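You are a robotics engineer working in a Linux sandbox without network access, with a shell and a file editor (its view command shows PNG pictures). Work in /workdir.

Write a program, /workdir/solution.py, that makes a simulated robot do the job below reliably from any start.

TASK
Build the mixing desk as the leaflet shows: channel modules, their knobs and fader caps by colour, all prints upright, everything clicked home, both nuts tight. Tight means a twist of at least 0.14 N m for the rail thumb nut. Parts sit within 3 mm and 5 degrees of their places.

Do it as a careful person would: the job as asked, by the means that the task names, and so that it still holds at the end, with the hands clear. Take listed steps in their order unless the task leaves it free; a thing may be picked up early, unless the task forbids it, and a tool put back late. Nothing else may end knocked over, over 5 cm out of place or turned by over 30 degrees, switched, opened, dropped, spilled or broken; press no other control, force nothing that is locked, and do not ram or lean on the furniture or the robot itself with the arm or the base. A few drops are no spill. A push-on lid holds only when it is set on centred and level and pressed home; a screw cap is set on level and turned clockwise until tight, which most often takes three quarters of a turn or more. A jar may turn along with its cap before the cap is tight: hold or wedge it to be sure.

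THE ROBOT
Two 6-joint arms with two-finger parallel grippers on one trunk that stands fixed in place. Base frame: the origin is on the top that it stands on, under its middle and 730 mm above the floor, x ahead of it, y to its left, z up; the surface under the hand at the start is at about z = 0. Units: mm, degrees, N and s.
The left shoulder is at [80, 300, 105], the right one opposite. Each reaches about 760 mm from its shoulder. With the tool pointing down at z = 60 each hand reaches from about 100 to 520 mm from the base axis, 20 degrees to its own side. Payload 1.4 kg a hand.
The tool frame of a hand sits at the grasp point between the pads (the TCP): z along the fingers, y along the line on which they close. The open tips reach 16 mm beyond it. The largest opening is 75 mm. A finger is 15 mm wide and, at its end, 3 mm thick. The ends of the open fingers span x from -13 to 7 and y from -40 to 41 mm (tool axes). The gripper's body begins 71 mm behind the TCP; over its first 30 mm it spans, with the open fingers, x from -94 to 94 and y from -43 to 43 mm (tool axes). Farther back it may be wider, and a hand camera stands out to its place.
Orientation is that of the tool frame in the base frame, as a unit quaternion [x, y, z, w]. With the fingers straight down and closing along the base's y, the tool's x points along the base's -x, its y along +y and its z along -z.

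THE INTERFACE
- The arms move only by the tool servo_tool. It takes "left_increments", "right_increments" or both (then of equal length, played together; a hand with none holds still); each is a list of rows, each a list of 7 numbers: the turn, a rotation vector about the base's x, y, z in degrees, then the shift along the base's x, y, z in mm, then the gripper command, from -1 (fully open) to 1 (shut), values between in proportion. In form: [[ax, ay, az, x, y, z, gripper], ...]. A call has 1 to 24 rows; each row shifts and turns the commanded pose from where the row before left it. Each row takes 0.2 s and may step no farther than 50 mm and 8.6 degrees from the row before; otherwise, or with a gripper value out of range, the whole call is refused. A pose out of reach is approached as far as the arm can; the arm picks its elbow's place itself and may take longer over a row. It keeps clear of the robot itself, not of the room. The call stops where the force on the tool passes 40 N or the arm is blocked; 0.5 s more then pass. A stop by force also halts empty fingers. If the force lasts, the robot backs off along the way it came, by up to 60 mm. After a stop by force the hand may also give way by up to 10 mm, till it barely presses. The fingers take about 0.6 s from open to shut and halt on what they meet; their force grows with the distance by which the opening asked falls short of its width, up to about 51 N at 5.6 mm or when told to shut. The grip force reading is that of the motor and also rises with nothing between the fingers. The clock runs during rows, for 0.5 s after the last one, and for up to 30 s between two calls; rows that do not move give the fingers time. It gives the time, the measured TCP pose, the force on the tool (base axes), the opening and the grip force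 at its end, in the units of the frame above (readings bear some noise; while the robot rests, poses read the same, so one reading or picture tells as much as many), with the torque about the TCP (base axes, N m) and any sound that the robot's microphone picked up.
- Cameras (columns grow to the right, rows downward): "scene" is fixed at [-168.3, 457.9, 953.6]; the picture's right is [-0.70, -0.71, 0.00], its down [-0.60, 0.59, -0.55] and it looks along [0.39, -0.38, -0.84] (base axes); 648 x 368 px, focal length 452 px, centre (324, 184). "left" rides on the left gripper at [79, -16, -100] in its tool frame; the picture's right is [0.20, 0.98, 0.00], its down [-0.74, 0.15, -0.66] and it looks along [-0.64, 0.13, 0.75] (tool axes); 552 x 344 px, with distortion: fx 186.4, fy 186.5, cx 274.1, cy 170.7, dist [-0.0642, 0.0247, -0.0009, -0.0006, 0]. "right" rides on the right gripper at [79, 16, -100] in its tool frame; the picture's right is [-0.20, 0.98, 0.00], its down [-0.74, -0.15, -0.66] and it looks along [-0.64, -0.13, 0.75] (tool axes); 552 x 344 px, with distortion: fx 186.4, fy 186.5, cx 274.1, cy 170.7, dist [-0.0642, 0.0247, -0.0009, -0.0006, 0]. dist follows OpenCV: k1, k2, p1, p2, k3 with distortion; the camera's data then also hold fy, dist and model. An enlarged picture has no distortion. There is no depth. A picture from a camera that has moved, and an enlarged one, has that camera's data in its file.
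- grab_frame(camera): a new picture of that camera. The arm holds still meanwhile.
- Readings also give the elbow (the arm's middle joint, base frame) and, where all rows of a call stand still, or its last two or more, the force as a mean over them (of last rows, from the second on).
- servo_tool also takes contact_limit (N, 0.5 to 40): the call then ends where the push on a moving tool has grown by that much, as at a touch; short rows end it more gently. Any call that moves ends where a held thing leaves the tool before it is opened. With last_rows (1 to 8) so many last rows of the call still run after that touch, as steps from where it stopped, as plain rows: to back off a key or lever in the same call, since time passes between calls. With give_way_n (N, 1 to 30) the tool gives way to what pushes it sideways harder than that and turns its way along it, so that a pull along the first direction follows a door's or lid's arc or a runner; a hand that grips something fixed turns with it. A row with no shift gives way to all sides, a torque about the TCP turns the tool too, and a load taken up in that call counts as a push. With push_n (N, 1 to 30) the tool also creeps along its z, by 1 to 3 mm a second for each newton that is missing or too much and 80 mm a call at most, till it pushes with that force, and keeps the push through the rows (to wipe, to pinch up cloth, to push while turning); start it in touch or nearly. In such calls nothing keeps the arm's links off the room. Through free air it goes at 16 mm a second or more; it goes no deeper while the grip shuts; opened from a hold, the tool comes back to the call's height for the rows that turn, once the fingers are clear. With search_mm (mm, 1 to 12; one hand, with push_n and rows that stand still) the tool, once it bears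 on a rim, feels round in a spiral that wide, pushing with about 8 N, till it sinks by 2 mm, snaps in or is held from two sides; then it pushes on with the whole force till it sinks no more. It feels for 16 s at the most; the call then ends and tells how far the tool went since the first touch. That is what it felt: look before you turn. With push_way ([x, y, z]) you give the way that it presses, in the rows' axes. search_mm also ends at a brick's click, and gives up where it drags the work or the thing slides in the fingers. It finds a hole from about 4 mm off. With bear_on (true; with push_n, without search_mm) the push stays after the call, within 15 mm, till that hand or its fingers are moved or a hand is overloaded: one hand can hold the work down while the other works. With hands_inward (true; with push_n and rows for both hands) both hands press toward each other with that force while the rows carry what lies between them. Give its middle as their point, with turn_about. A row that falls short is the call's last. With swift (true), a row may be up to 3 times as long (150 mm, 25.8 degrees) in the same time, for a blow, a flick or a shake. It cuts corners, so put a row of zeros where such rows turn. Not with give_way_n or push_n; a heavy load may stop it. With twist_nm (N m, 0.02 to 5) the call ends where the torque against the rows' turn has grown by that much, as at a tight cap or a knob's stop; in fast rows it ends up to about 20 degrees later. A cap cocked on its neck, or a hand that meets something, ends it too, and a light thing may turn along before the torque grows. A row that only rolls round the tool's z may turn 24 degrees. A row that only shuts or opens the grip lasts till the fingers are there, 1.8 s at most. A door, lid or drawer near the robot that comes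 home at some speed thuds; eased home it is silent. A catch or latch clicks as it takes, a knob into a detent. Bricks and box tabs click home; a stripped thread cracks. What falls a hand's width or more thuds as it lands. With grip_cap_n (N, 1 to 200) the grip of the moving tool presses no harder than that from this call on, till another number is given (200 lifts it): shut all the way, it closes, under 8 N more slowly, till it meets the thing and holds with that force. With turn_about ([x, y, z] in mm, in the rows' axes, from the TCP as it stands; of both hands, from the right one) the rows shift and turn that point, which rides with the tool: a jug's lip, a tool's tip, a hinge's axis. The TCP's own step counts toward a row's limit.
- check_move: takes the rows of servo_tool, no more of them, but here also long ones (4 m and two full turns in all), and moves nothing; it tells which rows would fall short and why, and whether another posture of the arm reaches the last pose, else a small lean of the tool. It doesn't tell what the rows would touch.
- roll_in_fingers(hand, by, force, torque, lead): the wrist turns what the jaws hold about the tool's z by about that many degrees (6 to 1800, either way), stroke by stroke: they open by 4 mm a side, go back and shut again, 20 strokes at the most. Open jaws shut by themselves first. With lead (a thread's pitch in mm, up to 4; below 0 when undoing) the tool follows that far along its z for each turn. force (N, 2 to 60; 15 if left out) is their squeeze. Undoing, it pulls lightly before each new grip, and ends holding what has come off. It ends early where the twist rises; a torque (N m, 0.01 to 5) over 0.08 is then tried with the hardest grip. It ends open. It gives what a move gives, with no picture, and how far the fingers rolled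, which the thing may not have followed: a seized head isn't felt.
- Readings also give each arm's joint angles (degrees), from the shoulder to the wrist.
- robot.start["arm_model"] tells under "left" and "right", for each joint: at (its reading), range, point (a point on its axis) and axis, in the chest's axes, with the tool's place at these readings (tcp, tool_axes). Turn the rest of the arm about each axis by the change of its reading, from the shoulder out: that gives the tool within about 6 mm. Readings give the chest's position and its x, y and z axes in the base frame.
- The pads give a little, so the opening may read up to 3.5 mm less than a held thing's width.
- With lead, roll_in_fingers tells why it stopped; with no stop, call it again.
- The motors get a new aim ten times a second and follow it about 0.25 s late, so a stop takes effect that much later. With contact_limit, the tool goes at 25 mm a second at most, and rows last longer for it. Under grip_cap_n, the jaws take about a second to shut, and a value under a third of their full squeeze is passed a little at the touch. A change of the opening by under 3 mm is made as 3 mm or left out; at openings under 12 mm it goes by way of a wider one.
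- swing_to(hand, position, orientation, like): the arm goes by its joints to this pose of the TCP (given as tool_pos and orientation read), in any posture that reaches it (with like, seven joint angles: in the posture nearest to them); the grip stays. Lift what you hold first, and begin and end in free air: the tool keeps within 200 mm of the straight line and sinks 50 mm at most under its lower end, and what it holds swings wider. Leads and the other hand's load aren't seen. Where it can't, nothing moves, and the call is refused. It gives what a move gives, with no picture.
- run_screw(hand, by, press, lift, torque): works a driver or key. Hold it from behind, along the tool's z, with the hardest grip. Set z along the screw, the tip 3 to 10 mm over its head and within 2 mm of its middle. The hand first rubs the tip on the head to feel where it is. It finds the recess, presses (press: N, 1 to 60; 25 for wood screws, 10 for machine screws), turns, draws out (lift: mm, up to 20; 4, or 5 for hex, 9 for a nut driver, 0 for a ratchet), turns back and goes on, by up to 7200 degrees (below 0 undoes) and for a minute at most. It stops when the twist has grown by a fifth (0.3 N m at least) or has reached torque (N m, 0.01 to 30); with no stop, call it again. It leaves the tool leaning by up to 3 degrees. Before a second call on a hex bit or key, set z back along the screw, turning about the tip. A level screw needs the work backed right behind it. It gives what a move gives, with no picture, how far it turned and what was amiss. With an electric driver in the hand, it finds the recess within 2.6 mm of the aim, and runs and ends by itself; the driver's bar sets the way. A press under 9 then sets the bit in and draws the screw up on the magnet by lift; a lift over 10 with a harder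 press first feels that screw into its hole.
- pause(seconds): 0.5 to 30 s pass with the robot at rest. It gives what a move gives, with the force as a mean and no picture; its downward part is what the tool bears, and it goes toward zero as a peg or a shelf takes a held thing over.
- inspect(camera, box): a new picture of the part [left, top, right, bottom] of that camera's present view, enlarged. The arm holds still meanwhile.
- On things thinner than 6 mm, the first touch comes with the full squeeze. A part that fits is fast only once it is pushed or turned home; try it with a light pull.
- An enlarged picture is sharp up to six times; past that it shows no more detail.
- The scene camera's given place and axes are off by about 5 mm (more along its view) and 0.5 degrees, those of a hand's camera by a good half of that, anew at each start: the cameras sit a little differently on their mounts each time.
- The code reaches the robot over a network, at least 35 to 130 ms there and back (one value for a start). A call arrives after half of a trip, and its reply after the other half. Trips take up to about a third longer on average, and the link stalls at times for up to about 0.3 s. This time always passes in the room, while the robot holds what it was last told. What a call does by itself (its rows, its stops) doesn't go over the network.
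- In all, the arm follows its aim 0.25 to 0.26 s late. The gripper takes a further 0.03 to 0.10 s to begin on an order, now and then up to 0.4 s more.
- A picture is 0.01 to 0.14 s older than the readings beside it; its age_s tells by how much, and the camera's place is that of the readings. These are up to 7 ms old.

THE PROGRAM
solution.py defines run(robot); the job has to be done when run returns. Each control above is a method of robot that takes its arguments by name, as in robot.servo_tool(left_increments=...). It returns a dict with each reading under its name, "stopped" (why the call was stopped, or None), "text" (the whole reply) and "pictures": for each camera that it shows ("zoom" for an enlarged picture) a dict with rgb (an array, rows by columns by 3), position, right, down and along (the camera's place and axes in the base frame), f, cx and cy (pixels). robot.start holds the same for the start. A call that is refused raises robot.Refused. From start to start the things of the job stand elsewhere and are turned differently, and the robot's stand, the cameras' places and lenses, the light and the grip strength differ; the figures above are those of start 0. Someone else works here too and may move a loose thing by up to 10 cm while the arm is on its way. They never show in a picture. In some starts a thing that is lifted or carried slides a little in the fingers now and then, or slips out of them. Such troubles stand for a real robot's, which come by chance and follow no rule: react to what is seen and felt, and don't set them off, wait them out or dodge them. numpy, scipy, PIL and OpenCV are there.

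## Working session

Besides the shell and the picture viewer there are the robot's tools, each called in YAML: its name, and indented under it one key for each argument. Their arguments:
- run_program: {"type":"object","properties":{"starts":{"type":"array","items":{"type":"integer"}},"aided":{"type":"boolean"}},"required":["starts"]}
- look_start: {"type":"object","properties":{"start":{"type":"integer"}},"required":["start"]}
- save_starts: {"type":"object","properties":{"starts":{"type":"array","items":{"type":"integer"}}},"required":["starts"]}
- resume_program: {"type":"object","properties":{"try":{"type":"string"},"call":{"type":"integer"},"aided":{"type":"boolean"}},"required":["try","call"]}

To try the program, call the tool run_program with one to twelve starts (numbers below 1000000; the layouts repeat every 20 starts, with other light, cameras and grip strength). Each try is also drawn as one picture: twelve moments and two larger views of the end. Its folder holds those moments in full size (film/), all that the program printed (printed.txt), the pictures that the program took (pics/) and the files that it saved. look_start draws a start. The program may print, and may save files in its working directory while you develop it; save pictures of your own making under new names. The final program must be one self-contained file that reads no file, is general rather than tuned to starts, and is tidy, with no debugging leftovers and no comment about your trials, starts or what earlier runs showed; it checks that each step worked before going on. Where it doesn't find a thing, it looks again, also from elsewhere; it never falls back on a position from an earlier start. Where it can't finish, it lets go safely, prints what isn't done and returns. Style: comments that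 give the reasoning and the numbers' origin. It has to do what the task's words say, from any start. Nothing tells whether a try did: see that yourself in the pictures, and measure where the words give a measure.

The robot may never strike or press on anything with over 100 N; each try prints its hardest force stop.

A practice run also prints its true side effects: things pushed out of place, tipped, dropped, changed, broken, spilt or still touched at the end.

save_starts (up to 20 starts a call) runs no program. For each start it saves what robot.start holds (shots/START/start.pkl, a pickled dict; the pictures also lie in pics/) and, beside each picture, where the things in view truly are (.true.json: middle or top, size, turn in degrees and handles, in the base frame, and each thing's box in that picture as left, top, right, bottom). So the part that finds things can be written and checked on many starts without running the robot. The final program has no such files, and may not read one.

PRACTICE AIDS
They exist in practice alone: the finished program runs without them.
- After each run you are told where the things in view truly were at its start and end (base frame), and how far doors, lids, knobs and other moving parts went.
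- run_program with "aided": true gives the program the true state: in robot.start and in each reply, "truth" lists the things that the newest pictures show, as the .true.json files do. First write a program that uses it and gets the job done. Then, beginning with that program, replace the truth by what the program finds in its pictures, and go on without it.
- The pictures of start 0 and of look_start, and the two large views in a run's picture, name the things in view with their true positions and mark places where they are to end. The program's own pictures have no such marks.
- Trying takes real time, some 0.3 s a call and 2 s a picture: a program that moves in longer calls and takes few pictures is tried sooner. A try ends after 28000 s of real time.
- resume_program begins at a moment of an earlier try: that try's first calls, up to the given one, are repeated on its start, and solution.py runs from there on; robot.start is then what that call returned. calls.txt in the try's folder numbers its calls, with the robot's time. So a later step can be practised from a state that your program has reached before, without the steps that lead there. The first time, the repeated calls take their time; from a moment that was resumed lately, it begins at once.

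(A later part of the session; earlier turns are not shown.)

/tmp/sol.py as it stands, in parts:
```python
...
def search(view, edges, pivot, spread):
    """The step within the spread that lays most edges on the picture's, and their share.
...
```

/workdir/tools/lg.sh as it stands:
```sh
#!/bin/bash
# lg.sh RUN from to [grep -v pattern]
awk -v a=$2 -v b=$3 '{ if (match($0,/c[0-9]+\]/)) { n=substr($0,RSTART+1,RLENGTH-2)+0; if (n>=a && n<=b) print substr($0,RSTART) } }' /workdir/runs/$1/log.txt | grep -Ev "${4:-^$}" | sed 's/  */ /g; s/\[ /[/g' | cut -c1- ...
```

View /workdir/view/a.png

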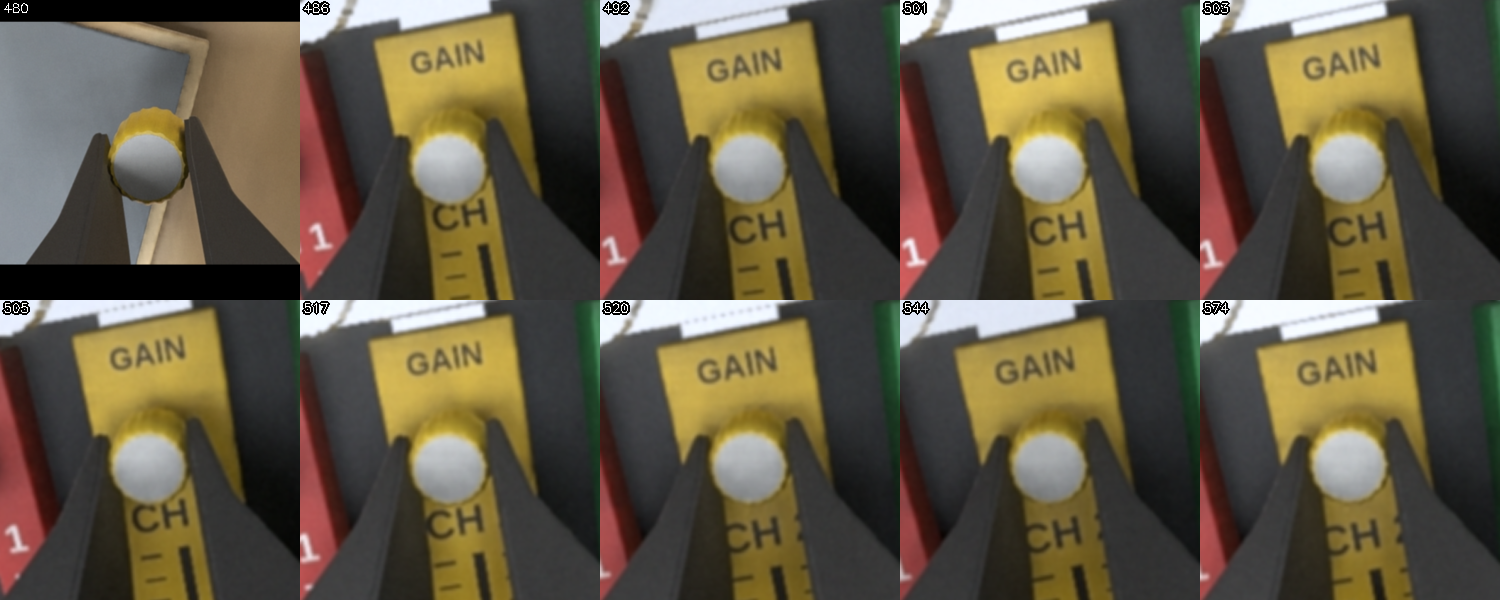

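```bash
cd /workdir; python tools/summ.py 026_start62 026_start65 026_start68 026_start69 026_start70 026_start72 026_start75 026_start76 026_start79 | grep -E '==|!|----|PUT|NOTHOME|redM|aerial' | sed -E 's/\([^)]*\)//g; s/  +/ /g' | cut -c1-150
```

```text
== 026_start62
355s c142 redM L0.3/10 !it is no longer where it was
367s c148 redM L0.3/10 S10 - +-5.7:18 
1434s c516 red knob R15.8/14' PUT -
1468s c533 red knob R11.6/32' S56 ---- !it is not to be seen between the fingers PUT -
2020s c825 green cap R1.2/0 S1 --------------- +-1.2:13 NOTHOME
2225s c951 battery R2.2/30' S30 ------ +-5.0:20 NOTHOME
2483s c1110 aerial R3.1/30 S31 - +-7.7:13 !PRINT The desk is built.
== 026_start65
349s c117 redM L0.0/1 S0 - +-6.4:17 
1394s c477 red knob L1.7/20 S20 ----- +-2.2:13 
1639s c582 yellow knob R1.7/20 S19 --- +-3.1:14 !the right arm cannot reach
2060s c822 battery R13.7/0 PUT -
2095s c846 battery L3.4/36' S11 ---- +-5.4:22 
2216s c911 meter R0.4/10 !it is no longer where it was
2359s c1014 aerial R6.6/39 S39 - +-15.3:15 !PRINT The desk is built.
== 026_start68
588s c237 redM L0.6/0' S0 - +-5.9:11 
688s c291 greenM L13.2/1' PUT -
1837s c620 red knob R0.2/9 S10 ------- +-3.2:15 
2017s c700 yellow knob R10.4/34 PUT -
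2993s c1232 aerial R2.6/29 S27 - +-14.3:13 NOTHOME !PRINT The desk is built.
== 026_start69
1018s c246 redM L0.1/0 S0 - +-6.9:20 
1120s c297 greenM L12.1/10 PUT -
1225s c347 blueM L0.6/1 !it is no longer where it was
2104s c604 red knob L8.4/29' PUT -
2198s c654 yellow knob L1.7/20 S20 -- !the left arm was stopped: stopped in row 2 (l PUT -
2634s c929 battery R8.6/20 PUT -
2674s c951 battery L1.7/35' S2 ----- +-7.1:19 
2982s c1132 aerial L4.8/40 S44 ---------------- !it does not go in PUT -
3252s c1307 aerial L12.3/43' !its place stays unclear
3291s c1334 aerial L11.4/43' S50 -- !it is not to be seen between the fingers PUT - !PRINT TIME CAP
== 026_start70
768s c324 redM L0.7/10 S10 --- +-7.7:17 
930s c405 greenM L7.5/1' PUT -
2180s c844 yellow cap L0.5/10 S7 -- !the left arm cannot reach -
2272s c895 yellow cap !it is not to be found
2677s c1091 yellow cap !it is not to be found
3005s c1266 yellow cap !it is not to be found
3272s c1428 yellow cap !PRINT TIME CAP
== 026_start72
406s c172 redM L0.0/0 S1 - +-6.2:22 
1432s c507 yellow knob R2.2/19' S20 --- +-4.5:17 !the right arm cannot reach
1722s c633 red cap L2.3/1' S1 ---------------- !it does not go in PUT -
1915s c754 red cap L0.0/1 S2 ---------------- !it does not go in PUT -
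2154s c903 yellow cap L10.6/20 !it is no longer where it was
2167s c909 yellow cap L10.1/20 PUT -
2302s c996 blue cap L0.1/1' S1 ------------- +-1.1:10 
2471s c1113 battery R4.5/31' S30 ---- +-4.2:16 NOTHOME
2693s c1249 aerial L8.3/50' S54 - +-13.2:8 NOTHOME !PRINT The desk is built.
== 026_start75
572s c164 redM L0.0/1' !it is no longer where it was
587s c172 redM L0.0/1 S1 - +-5.4:17 
639s c200 yellowM L0.8/10 !it is no longer where it was
692s c233 greenM L1.4/20' !it is no longer where it was
2017s c676 red cap L0.4/0 !it is no longer where it was
2029s c682 red cap L0.0/1 S2 ---------------- !it does not go in PUT -
2468s c981 battery R16.0/40' PUT -
2511s c1009 battery R39.0/0 PUT -
2557s c1035 battery L8.6/50 S40 -------- +True NOTHOME
2886s c1211 meter R0.0/1 S0 ---------------- !it does not go in PUT -
3116s c1362 meter R0.3/13 S9 ---------------- !it does not go in PUT -
3347s c1514 meter R0.5/13 S10 ---------------- !it does not go in PUT - !PRINT TIME CAP
== 026_start76
852s c325 redM L0.0/0 S1 - +-6.2:11 
957s c379 greenM L1.5/20 !it is no longer where it was
1097s c447 rail R1.9/14 !the right arm was stopped: stopped in row 5 (
2128s c777 red knob R16.5/23 PUT -
2172s c797 red knob R16.7/15 PUT -
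2196s c815 red knob R18.3/8 PUT -
2221s c834 red knob L17.7/45 S60 -- !it is not to be seen between the fingers PUT -
2319s c895 red knob L0.1/0 S0 ------- +-1.7:14 
2776s c1185 battery R14.3/10' PUT -
2808s c1210 battery R3.3/44' S34 <thud> !the right arm was stopped: stopped in row 13 
2832s c1229 battery R10.7/4 PUT -
3053s c1391 aerial R2.7/30' S32 ----------- !the right arm was stopped: stopped in row 2 ( PUT <thud> -
3341s c1598 aerial R15.4/33 S60 --- !it is not to be seen between the fingers PUT <thud> - !PRINT TIME CAP
== 026_start79
347s c128 redM L0.0/1 S0 - +-3.6:10 
394s c154 yellowM L0.8/10 !the left arm was stopped: stopped in row 4 (l
1553s c578 green knob R3.1/30 S31 --- +-1.8:10 NOTHOME
1678s c639 blue knob R14.8/24 !it is no longer where it was
1687s c644 blue knob R15.2/15 !it is no longer where it was
1703s c654 blue knob R17.2/15 !it is no longer where it was
1717s c664 blue knob R16.4/15 !it is not to be seen between the fingers PUT -
1768s c691 blue knob R8.6/52 !the right arm was stopped: stopped in row 5 ( !PRINT SKIP blue knob
1787s c702 red cap L0.1/0 S2 --------- +-1.3:15 
1927s c788 yellow cap L12.0/30 S60 +-11.1:10 NOTHOME
1976s c811 green cap L29.9/10 PUT -
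2010s c834 green cap L10.1/50' !its place stays unclear
2053s c854 green cap R10.2/50' !its place stays unclear
2166s c910 blue cap !no hand can get at it
2167s c911 blue cap L10.6/31 PUT -
2259s c962 battery R7.2/3 PUT -
2280s c976 battery R11.8/21' PUT -
2314s c999 battery R1.5/34 S10 ----- +-7.4:20 
2572s c1154 aerial R1.6/19 S19 - +-6.0:8 !PRINT The desk is built.
```

```bash
cd /workdir; cat > tools/bias.py <<'E'
import sys,re,glob,collections,numpy as np
np.set_printoptions(suppress=True,precision=1,linewidth=220)
B=collections.defaultdict(list);S=collections.Counter()
for d in sorted(glob.glob(f'/workdir/runs/{sys.argv[1]}*')):
    name=last=None;L=[l.split('] ',1)[1].strip() for l in open(d+'/log.txt')]
    for i,l in enumerate(L):
        if l.startswith('SEAT'): name=re.match(r'SEAT (.*) lean (\d+)',l);name,lean=name[1],int(name[2]);last=None;n=0
        if l.startswith('at'): last=np.array(re.search(r'\[(.*?)\]',l)[1].split(),float)
        if l.startswith('press False') and name: n+=1
        if l.startswith('press True') and last is not None and n:
            k=name.split()[-1] if not name.startswith(('master','phones')) else name
            B[k].append(f"{d[-2:]}{name[0]}({last[0]:.1f},{last[1]:.1f},{last[2]:.0f})"+('' if n==1 else f'x{n}'))
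for k,v in B.items(): print(k,' '.join(v))
E
python tools/bias.py 026
```

```text
module 62r(-0.1,-0.2,6) 62y(-0.0,-0.1,6) 62g(0.2,0.1,4) 62b(2.9,0.1,4) 63r(-1.3,-0.2,6) 63y(0.1,0.5,11) 63g(1.5,-1.4,4)x3 63b(1.3,1.0,4) 64r(-0.3,-0.1,5) 64y(-0.3,-0.3,6) 64g(0.5,0.0,4) 64b(-0.6,1.1,5) 65r(-0.0,0.2,5) 65y(-0.4,0.0,5) 65g(0.2,-0.2,5) 65b(0.5,-0.1,5) 67r(-0.2,0.1,6) 67y(-0.6,-0.1,6) 67g(-0.4,-0.1,5) 67b(-0.3,-0.2,7) 68r(-0.0,-0.1,6) 68y(0.4,0.1,6) 68g(0.5,-0.3,4) 68b(1.6,0.1,5) 69r(-0.2,-0.0,5) 69y(-0.7,0.1,6) 69g(-0.2,-0.0,5) 69b(-0.4,-0.3,6) 70r(-0.7,-0.7,6)x3 70y(-0.4,0.5,6) 70g(-1.1,-0.6,4)x2 70b(2.7,-0.8,4) 72r(-0.1,-0.0,6) 72y(0.3,0.0,6) 72g(-0.3,-0.2,6) 72b(-0.0,-0.6,6) 75r(0.1,1.1,4) 75y(0.1,0.2,6) 75g(0.9,0.1,4) 75b(-0.6,0.3,5) 76r(-0.1,-0.0,5) 76y(0.5,-0.0,5) 76g(1.2,-0.3,4) 76b(1.9,0.2,4) 79r(0.3,-0.0,5) 79y(0.3,-0.1,5) 79g(-0.4,-0.1,5) 79b(-0.0,0.1,5)x3
knob 62r(0.3,-0.9,4) 62y(0.3,-0.5,0) 62g(0.7,-0.1,1) 62b(1.2,-0.3,0) 63r(-1.4,-0.2,10)x7 65r(1.0,-0.2,9)x5 65y(1.2,-0.1,10)x3 65g(-1.2,-3.6,5) 65b(1.0,0.2,0) 67r(-1.2,0.7,1) 68r(-0.6,0.7,1)x7 68y(-0.2,0.4,11)x3 68g(0.7,-1.0,11) 68b(0.2,-0.6,2) 69r(0.0,0.5,-0) 69y(-0.2,0.4,0) 69g(-0.1,-0.1,1) 69b(-0.4,0.5,0) 70r(0.4,0.2,1) 70y(-0.8,0.3,3)x2 70g(-0.3,-0.0,1) 70b(0.4,-0.1,2) 72r(-1.2,-1.4,5) 72y(1.5,1.2,8)x3 72g(0.2,-0.7,2) 72b(-0.3,0.6,0) 75r(0.1,0.6,1)x3 75y(-0.3,-0.6,0) 75g(0.7,-0.2,1) 75b(-0.0,-0.2,1)x2 76r(-1.5,-0.5,1)x7 76y(1.9,-0.2,6) 76g(0.4,-0.4,1) 76b(-0.1,-0.4,1) 79r(-0.3,0.4,1) 79y(0.7,-0.4,1) 79g(0.8,0.2,8)x3
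cap 62r(-0.9,0.3,-0) 62g(-0.1,1.9,-3)x15 62b(1.0,-0.2,1) 65g(-1.0,-0.2,-0) 68r(-0.4,-0.0,-2)x3 68y(1.2,-0.1,-1) 68g(0.2,0.2,0) 69r(-0.9,-1.2,12)x3 72g(0.2,0.4,1) 72b(2.9,0.9,-4)x13 75r(0.6,0.4,-2) 75g(0.3,0.1,-0) 75b(0.6,0.1,2) 76y(0.7,0.3,-0) 76g(0.3,-0.3,-0) 76b(0.7,-0.1,1) 79r(1.6,1.4,-4)x9 79g(0.9,0.4,2)
battery 62b(0.7,3.2,3)x6 65b(0.6,-0.9,4)x4 68b(-0.3,2.2,4) 69b(-0.1,-0.5,5)x5 72b(0.8,3.0,3)x4 75b(-1.9,6.8,8)x8 76b(0.7,1.6,4)x2 79b(1.1,2.3,2)x5
meter 62m(0.1,-0.5,6) 65m(-0.3,-0.4,5) 68m(-0.1,-0.7,6) 69m(0.9,3.0,3)x2 72m(0.2,0.6,4) 76m(-0.8,-0.3,5) 79m(-0.3,-1.2,5)x3
master knob 62m(0.2,0.9,-0) 65m(0.6,-0.2,-0) 68m(0.2,0.4,1) 69m(1.0,-1.3,-0) 72m(0.8,-0.7,0) 76m(-0.5,-0.1,1)x3 79m(0.5,-0.4,-0)
phones knob 62p(-0.3,-0.7,1) 65p(0.7,-0.7,1)x2 68p(-0.3,-0.4,0) 69p(0.0,-0.6,-0) 72p(0.6,0.5,2) 76p(0.5,0.2,2) 79p(0.2,-0.2,1)
aerial 62a(-0.8,1.3,4) 65a(-0.4,-0.6,12) 68a(-1.5,-1.4,11) 72a(-0.3,-3.1,14) 79a(0.7,0.4,6)
```

```bash
cd /workdir; f() { tools/lg.sh $1 $2 $3 'zzz' | sed 's/\. / /g; s/feet//' | awk '/ load /{l=$4" "$5; next} / desk /{d=$4" "$5" "$9" "$10" "$11; next} / at /{print $0, "| L", l, "D", d; next} {print}' | cut -c1-140; }; f 026_start64 824 900 | head -34
```

```text
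c824] snapshot 824 red knob
c824] SURVEY 1 red knob [-255.6 -59 -31.2]
c827] study red knob 827 True [-253 -58.4 -39.6] tilt 1.1 ev [69 22.]
c827] choose red knob left cost 0.0 lean 1 w 17.0 hold [0 0 20.2] 0
c830] study red knob 830 True [-253 -59.7 -39.7] tilt 0.1 ev [134 28.]
c835] SEAT red knob lean 0 q [-19 18 92 73 2 -107.]
c838] at [-0.4 -1.8 23.6] tilt [0.4 0.2]  F [-0.43 0.68 -1.6 ] | L 0.65 130 D 0.19 1665 0 0 0.]
c840] at [-0.2 0.8 13.7] tilt [-0.4 -0 ]  F [2.04 -0.91 -0.3 ] | L 0.64 132 D 0.25 1618 0 0 0.]
c846] press False -2.3:1 -5.7:0 -9.2:1 -12.0:3 -12.4:9 side [-0.3 -1.1]
c847] at [-0 -0.8 -1.8] tilt [-1.2 0.1]  F [1.24 1.46 8.7 ] | L 0.68 130 D 0.27 1549 0 0 0.]
c853] press False -1.2:17 -2.4:24 -4.9:24 -7.4:26 -8.0:31 -8.4:35 side [-2 0.7]
c855] at [-0.2 1.1 11 ] tilt [1.5 0.9]  F [-0.8 -0.04 -0.3 ] | L 0.62 130 D 0.22 1612 0 0 0.]
c857] at [0.6 1.6 13.2] tilt [0.8 0.7]  F [1.43 -0.74 1.6 ] | L 0.61 128 D 0.23 1616 0 0 0.]
c859] at [-0.5 1.8 11.9] tilt [-0.6 2.9]  F [-0.38 -0.52 0.1 ] | L 0.70 124 D 0.24 1626 0 0 0.]
c861] at [-1.4 1.3 13.3] tilt [1.7 1.2]  F [1.19 0.35 0.4 ] | L 0.70 121 D 0.29 1667 0 0 0.]
c863] at [0.1 0.1 13.9] tilt [-1 0.3]  F [0.52 -0.48 0.1 ] | L 0.75 121 D 0.23 1710 0 0 0.]
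c870] press False -2.4:0 -5.5:0 -8.5:-1 -11.2:-0 -12.3:5 -12.8:9 side [0.8 -0.6]
c871] at [0.2 -2.6 -2.3] tilt [-3.4 0 ]  F [-0.93 0.56 9.4 ] | L 0.75 123 D 0.22 1586 0 0 0.]
c877] press False -0.9:19 -4.4:24 -6.1:25 -7.6:28 -8.0:30 -8.8:32 side [-2.2 -0.8]
c879] at [1.2 2.2 9.4] tilt [6.6 1.8]  F [-0.7 0.07 0.2 ] | L 0.73 123 D 0.29 1618 0 0 0.]
c881] at [-0.5 2.8 12.5] tilt [2.3 -0.2]  F [0.6 0.03 1.4 ] | L 0.75 123 D 0.30 1706 0 0 0.]
c883] at [-0.9 0.1 13.1] tilt [0.5 0.4]  F [0 -0.1 0.1] | L 0.76 123 D 0.27 1737 0 0 0.]
c889] press False -2.6:0 -5.1:1 -8.6:0 -10.2:0 -11.4:9 side [0.3 -0.2]
c890] at [-0.2 -1.3 -1.4] tilt [-3.4 -0.1]  F [-0.61 2.48 9.4 ] | L 0.74 119 D 0.23 1683 0 0 0.]
c898] press False -0.8:18 -3.4:23 -4.9:25 -6.7:27 -7.5:27 -7.9:28 -7.8:30 -7.9:32 side [-2.1 1 ]
c900] at [-3.1 8.8 4.8] tilt [3.6 0.5]  F [-1.99 -0.19 -0.1 ] | L 0.72 118 D 0.25 1710 0 0 0.]
```

```bash
cd /workdir; ls; wc -l src/*.py; cat src/70_job.py
```

```text
bak_025
dev
header.txt
old
pics
runs
shots
solution.py
src
start0
tools
view
   222 src/10_geometry.py
   148 src/20_shapes.py
   267 src/30_vision.py
    74 src/35_room.py
   337 src/40_arm.py
   264 src/45_parts.py
   217 src/50_bench.py
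   207 src/55_blobs.py
   200 src/60_planner.py
   397 src/70_job.py
  2333 total


# --------------------------------------------------------------------------
# Picking, fitting and putting down
# --------------------------------------------------------------------------

# How far a part may sit off its expected place in the fingers (tool axes): as it is
# taken, and once it has slid. It cannot leave the plane between the pads.
SNUG, SLID = leeway((1, 2, 1), (1, 0.8, 1)), leeway((2, 10, 2), (5, 1, 5))
# The joints' friction shows as up to FRICTION (N), so TOUCH is a sure sign of contact.
# PROBE gets a part past the chamfer of its hole. The arm gives 1 mm to STIFFNESS.
FRICTION, TOUCH, PROBE, STIFFNESS = 3.0, 6.5, 13.0, 1.7
# A part is lined up this far above its seat's rim.
HOVER = 3.0
# How often a part is set on before it is put down and taken anew.
TRIES = 8
# The twist (N m) to give a nut. The job asks for 0.14, friction adds up to 0.1 to the
# reading, and the fingers would slip at 0.5. It grows by 0.04 in a step of a stroke.
WRENCH, STROKE_STEP = 0.3, 12
# How often a part is taken up before the job is given up.
GOES = 12


def likeliest(misses):
    """How far off its place in the pictures a hole most likely is, given where it is not.

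    The pictures err by about 0.8 mm, and a hole catches what comes within 1.2 mm.
    """
    holes = 0.8 * CHANCE[:, :2]

    def caught(points):
        return np.exp(-(norm(holes[:, None] - points) / 1.2) ** 2)

    odds = np.prod(1 - 0.9 * caught(np.reshape(misses, (-1, 2))), axis=1)
    return holes[(odds @ caught(holes)).argmax()]


class Job(Planner):
    """Builds the desk. While a part is held, self.arm is the arm that holds it."""

    def __init__(self, robot):
        super().__init__(robot, kit())
        self.refused = robot.Refused
        self.width = self.taken = self.leeway = self.held = self.clicks = self.lifted = None

    def pick(self, part, whim):
        """Look at the part from just above, since it may have been moved, and take it."""
        for _ in range(3):
            (_, arm, tool, width, direct), before = self.choose(part, whim), part.T
            arm.span = open_for(width)
            self.go(arm, arm.joints(backed(tool, way_out(part, inv(before) @ tool))))
            if not self.inspect(arm, part):
                raise Setback("it is no longer where it was")
            step = step_of(part.T @ inv(before), part.middle)
            if norm(step[:3]) < 5 and norm(step[3:]) < 3:
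                break
        else:
            raise Setback("its place stays unclear")
        tool = part.T @ inv(before) @ tool
        self.reach(arm, tool, way_out(part, inv(part.T) @ tool))
        # The fingers will push the part to their middle.
        taken = inv(arm.tool) @ part.T
        self.taken = self.held = at(0, place(inv(tool) @ part.T)[1] - place(taken)[1], 0) @ taken
        self.arm, self.width, self.leeway, self.clicks = arm, width, SNUG, arm.clicks
        self.lifted = False
        arm.grip(0)
        self.check_grip()
        self.lifted = True
        arm.lower(-part.lift)
        self.look_at_load(part, arm.look(self.things(but=part), place(arm.tool @ self.held),
                                         part.shape.radius + 15))
        return direct

    def reach(self, arm, tool, distance):
        """Come in along the fingers, lined up before their tips pass the part."""
        arm.settle(backed(tool, distance - 3), 2.0)
        arm.glide(tool)
        arm.settle(tool, 1.2)

    def check_grip(self):
        # The pads give, so that the opening reads up to 3.5 mm less than the width.
        if not -4 < self.arm.opening - self.width < 2.5:
            raise Setback("it is not between the fingers as it should be")

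    def look_at_load(self, part, view):
        """See how the part sits in the fingers."""
        self.check_grip()
        tool = self.arm.tool
        axes = np.kron(np.eye(2), tool[:3, :3])
        found = fit([(part.shape, tool @ self.taken)], view, axes @ self.leeway)
        if found.score < part.least_score + 0.15:
            slid = fit([(part.shape, tool @ self.taken)], view, axes @ SLID)
            if slid.score > found.score + 0.1:
                found, self.taken, self.leeway = slid, inv(tool) @ slid.T, 2 * SNUG
        if found.score < part.least_score - 0.15:
            raise Setback("it is not to be seen between the fingers")
        self.held = inv(tool) @ found.T
        self.arm.load = balls(apply(self.held, part.skin[::3]), 2)
        return found

    def look_at_desk(self, arm, view, loose):
        """Fit the desk with the parts whose cards have clicked into it. Where little of it is
        to be made out, the calibration has to do."""
        fixed = [p for p in self.parts if p.done and isinstance(p, (Module, Battery, Meter))]
        view.blockers += [(p.shape, p.T) for p in self.parts
                          if p.T is not None and p not in (*fixed, loose)]
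        desk = fit([(DESK, HERE), *((p.shape, p.seat) for p in fixed)], view, arm.spread(),
                   np.zeros(3))
        return desk if merit(desk) > 15 else desk._replace(T=HERE, information=np.zeros((6, 6)))

    def locate(self, part):
        """Where the held part is on the desk, from one picture that shows both."""
        arm = self.arm
        view = arm.look([], apply(arm.tool @ self.held, part.shape.centre), 75)
        load = self.look_at_load(part, view)
        view.blockers.append((part.shape, load.T))
        arm.anchor(view, self.look_at_desk(arm, view, part))
        return arm.tool @ self.held, load.covariance

    def set_on(self, part, seat):
        """Line the part up above a seat by pictures, then move it just past the rim.

        Each move errs by about 0.6 mm and the seats forgive about 1.4 mm, so
        there is no use in lining up more finely than to a millimetre.
        """
        above = at(0, 0, part.entry + HOVER) @ seat
        for round_ in range(8):
            T, _ = self.locate(part)
            off = apply(T, part.feet) - apply(above, part.feet)
            if (norm(off[:, :2]).max() < 0.9 + 0.05 * round_ and abs(off[:, 2]).max() < 2
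                    and angle_between(T[:3, 2], Z) < 1.5):
                break
            self.arm.glide(above @ inv(self.held), gain=0.9)
        self.arm.glide(at(0, 0, -HOVER - 2) @ above @ inv(self.held), gain=0.9)

    def press(self, limit, clicks):
        """Go down in short steps till a new click is heard or the part pushes back with that
        force. The hand gives way to what pushes it aside, lest the part jam."""
        arm = self.arm
        for _ in range(20):
            if arm.clicks > clicks or arm.force[2] > limit:
                break
            aside = arm.force[:2] - np.clip(arm.force[:2], -FRICTION, FRICTION)
            down = min(1.5 + (limit - arm.force[2]) / 4, 5)
            arm.glide(at(aside / STIFFNESS / 2, -down) @ arm.tool)
        return arm.clicks > clicks

    def slide(self, way):
        """Keep up the push and lean a part that rests on a rim that way, till it drops.

        Friction holds it back till the command is some 5 mm ahead.
        """
        arm = self.arm
        start, aim = place(arm.tool), arm.aim
        for _ in range(4):
            arm.glide(at(2.2 * unit(way), 0) @ arm.tool)
            gone = place(arm.tool) - start
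            if gone[2] < -1.2 or gone[:2] @ unit(way) > norm(way) + 1.5:
                break
        arm.play([aim])

    def ease(self, more=0):
        """Take back the push, so that the hand does not spring down when it opens."""
        self.arm.lower(-max(self.arm.force[2], 0) / STIFFNESS - more)

    def touched(self, part, T, doubt, height):
        """The part rests on a rim of known height. That tells its distance from the camera,
        which the pictures leave in doubt."""
        step, _ = heighten(doubt + 1e-3 * np.eye(6), Z, height - place(T)[2], 0.3)
        T = nudge(step, apply(T, part.shape.centre)) @ T
        self.taken, self.leeway = inv(self.arm.tool) @ T, SNUG / 3

    def insert(self, part, seat):
        """Feel the part into its seat; a push fit is then pushed on till it clicks."""
        rim, misses = place(seat)[2] + part.entry, []
        for _ in range(TRIES):
            self.set_on(part, at(likeliest(misses), 0) @ seat)
            for first in (True, False):
                if self.press(PROBE if part.push and not first else TOUCH, self.clicks):
                    return
                T, doubt = self.locate(part)
                misses.append((place(T) - place(seat))[:2])
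                if place(T)[2] < rim - 2.5:
                    if not part.push or self.press(part.push, self.clicks):
                        return
                    break
                self.touched(part, T, doubt, rim)
                # Feet that are far from the fingertips would be left behind.
                if first and norm(apply(self.held, part.feet).mean(0) - TIP * Z) < 30:
                    self.slide(likeliest(misses) - misses[-1])
            self.ease(rim + HOVER - place(T)[2])
        raise Setback("it does not go in")

    def let_go(self, part):
        """Open and draw back along the fingers."""
        arm, part.T = self.arm, self.arm.tool @ self.held
        self.arm, arm.load = None, arm.load[:0]
        arm.grip(open_for(self.width))
        arm.glide(backed(arm.tool, way_out(part, inv(self.held))))

    def find_on_desk(self, arm, part):
        """Fit a part that should be in its seat, against the desk in the same picture."""
        view = arm.look([], part.middle, 75)
        robot = list(view.blockers)
        view.blockers.append((part.shape, part.T))
        desk = self.look_at_desk(arm, view, part)
        view.blockers = robot + [(shape, desk.T @ T) for shape, T in self.things(but=part)]
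        found = fit([(part.shape, desk.T @ part.T)], view, leeway(2, 1.5))
        arm.learn(view, desk)
        arm.anchor(view, desk)
        return found._replace(T=inv(desk.T) @ found.T)

    def near_seat(self, arm, part, rise=0):
        """Whether a picture shows it in its seat, or up to a rise above, as well as the job asks."""
        found = self.find_on_desk(arm, part)
        off = apply(found.T, part.shape.centre) - apply(part.seat, part.shape.centre)
        return (found.score > part.least_score - 0.15 and norm(off[:2]) < 2.5
                and -3 < off[2] < 2 + rise and angle_between(found.T[:3, 2], Z) < 5)

    def seat(self, part, tool):
        arm, seat = self.arm, part.seat @ inv(part.goal) @ tool @ self.held
        self.go(arm, arm.joints(at(0, 0, part.lift - 3) @ tool), but=part)
        try:
            self.insert(part, seat)
        finally:
            # Only the click tells that a push fit is home; no picture is fine enough.
            part.seated = part.done = bool(part.push) and arm.clicks > self.clicks
        self.ease()
        self.let_go(part)
        part.T = at(0, 0, part.thread) @ seat
        if not (self.near_seat(arm, part, part.thread) or part.done):
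            raise Setback("it does not sit in its seat")
        part.seated, part.done = True, not part.thread

    def put_down(self, part, tool):
        arm = self.arm
        self.go(arm, arm.joints(at(0, 0, part.lift) @ tool), but=part)
        arm.glide(at(0, 0, 2) @ tool)
        self.set_down(part)

    def set_down(self, part):
        """Lower the hand till it or the part touches, and let go."""
        self.press(TOUCH - 2, np.inf)
        self.ease(1)
        self.let_go(part)
        part.forget()
        part.layovers += 1

    def carry(self, part, direct, whim=0):
        """Take the held part to its seat, or to a place where it can be held better."""
        arm, hold = self.arm, inv(self.held)
        cost, tools = self.seating(arm, self.room(arm, but=part), part,
                                   Holds(hold[None], np.array([self.width]), None))
        if not (direct and np.isfinite(cost[0])):
            detour = self.layover(arm, part, hold, self.width, *self.outlook(part, 0))
            if detour.cost < cost[0] + whim:
                return self.put_down(part, detour.tool)
        if not np.isfinite(cost[0] + whim):
            raise Setback("there is no place to take it to")
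        self.seat(part, tools[0])

    # The nuts

    def stroke(self, part):
        """The arm and the tool's poses for the longest easy clockwise turn of a nut."""
        holds = part.holds.T[part.holds.cost == 0]
        # Held at this height, the pads are on the knurl all the way down the thread.
        tools = at(0, 0, 2.5) @ part.seat @ turn(Z, np.arange(0, -360, -STROKE_STEP)) @ holds[:, None]
        offers = []
        for arm in self.arms:
            cost = self.posture_cost(arm, tools)
            able = np.isfinite(cost)
            cost[able] += self.crowding(arm, self.room(arm, but=part), tools[able],
                                        np.full(able.sum(), part.holds.width[0]))
            way_in = self.posture_cost(arm, backed(tools, BACK))
            for hold, first in np.argwhere(np.isfinite(way_in)):
                run = np.roll(np.arange(cost.shape[1]), -first)
                run = run[:np.argmin(np.r_[cost[hold, run] < 4, False])]
                if len(run) > 3:
                    offers.append((len(run) - 2 * cost[hold, run].mean(), arm, tools[hold, run]))
        if not offers:
            raise Setback("no hand can turn it")
        return max(offers, key=lambda offer: offer[0])[1:]

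    def wind(self, arm, path):
        """Turn through joint angles; from where the twist rises go on in short steps, reading
        it at rest. Returns whether it has reached WRENCH."""
        with contextlib.suppress(Setback):
            arm.play(path, swift=True, twist_nm=0.15)
        left = path[np.argmin(norm(path - arm.q)) + 1:]
        for q in left:
            if arm.torque[2] > WRENCH or norm(arm.force) > 20:
                break
            arm.play([q], rest=3, swift=True)
        return arm.torque[2] > WRENCH

    def tighten(self, part):
        """Run a nut down its thread stroke by stroke, till it is tight on the rail."""
        arm, tools = self.stroke(part)
        opening = open_for(part.holds.width[0])
        arm.span = opening
        self.go(arm, arm.joints(backed(tools[0], BACK)))
        if not self.near_seat(arm, part, part.thread):
            part.seated = False
            raise Setback("it is not on its stud")
        self.reach(arm, tools[0], BACK)
        # Sinking by more than the pitch gives a light push, so that the thread takes.
        sunk = tools.copy()
        sunk[:, 2, 3] -= np.linspace(1, 2.5, len(tools))
        forth, back = arm.joints(sunk), arm.joints(tools[::-1])
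        tight = False
        # The thread is some seven turns long.
        for _ in range(10 * 360 // (STROKE_STEP * (len(tools) - 1))):
            arm.grip(0)
            tight = arm.opening > 15 and self.wind(arm, forth)
            arm.grip(opening)
            arm.play(back[np.argmin(norm(back - arm.q)):], swift=True)
            if tight:
                break
        arm.glide(backed(tools[0], BACK))
        part.T = part.seat if tight else part.T
        part.done = tight and self.near_seat(arm, part)
        if not part.done:
            raise Setback("it does not come tight on the rail")

    # The whole job

    def recover(self, part):
        """After a setback: get rid of what is held without dropping it, and draw back."""
        arm = self.arm
        if arm and arm.opening > 4 and self.lifted and not part.seated:
            with contextlib.suppress(Setback):
                if place(arm.tool @ self.held)[2] < place(part.goal)[2] + part.lift - 8:
                    arm.lower(-part.lift)
                self.carry(part, False, np.inf)
            if self.arm:
                with contextlib.suppress(Setback):
                    self.set_down(part)
        with contextlib.suppress(Setback):
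            if self.arm:
                self.let_go(part)
            for arm in self.arms:
                if not self.parked(arm) and place(arm.tool)[2] < 60:
                    arm.grip(max(arm.span, arm.opening + 6))
                    arm.glide(backed(arm.tool, 20))
        if not part.seated:
            part.forget()

    def fit_part(self, part, whim):
        """One go at a part."""
        if not part.seated:
            self.find(part)
            if whim:
                # What seems to be in the way may have been moved, or misread.
                for near in [p for p in self.parts if p.T is not None and not p.seated
                             and norm(p.middle - part.middle) < 80]:
                    self.confirm(near, 1)
                self.find(part)
            self.carry(part, self.pick(part, whim))
        if part.seated and not part.done:
            self.tighten(part)

    def build(self):
        self.find_desk()
        for arm in self.arms:
            self.calibrate(arm)
        self.survey(self.parts, np.zeros(3), (300, 600), SEARCHES[:2])
        self.assemble()

    def assemble(self):
        for part in self.parts:
            setbacks = 0
            for _ in range(GOES):
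                if part.done:
                    break
                try:
                    self.fit_part(part, 0.7 * max(setbacks - 1, 0))
                except (Setback, self.refused) as why:
                    print(f"{part.name}: {why}")
                    setbacks += 1
                    self.recover(part)
            if not part.done:
                raise Setback(f"the {part.name} could not be fitted")
            self.furnish()


def run(robot):
    job = Job(robot)
    try:
        job.build()
    except Setback as why:
        print(f"Giving up: {why}")
    for arm in job.arms:
        with contextlib.suppress(Setback):
            job.park(arm)
    left = [part.name for part in job.parts if not part.done]
    print(f"Not done: {', '.join(left)}" if left else "The desk is built.")
```

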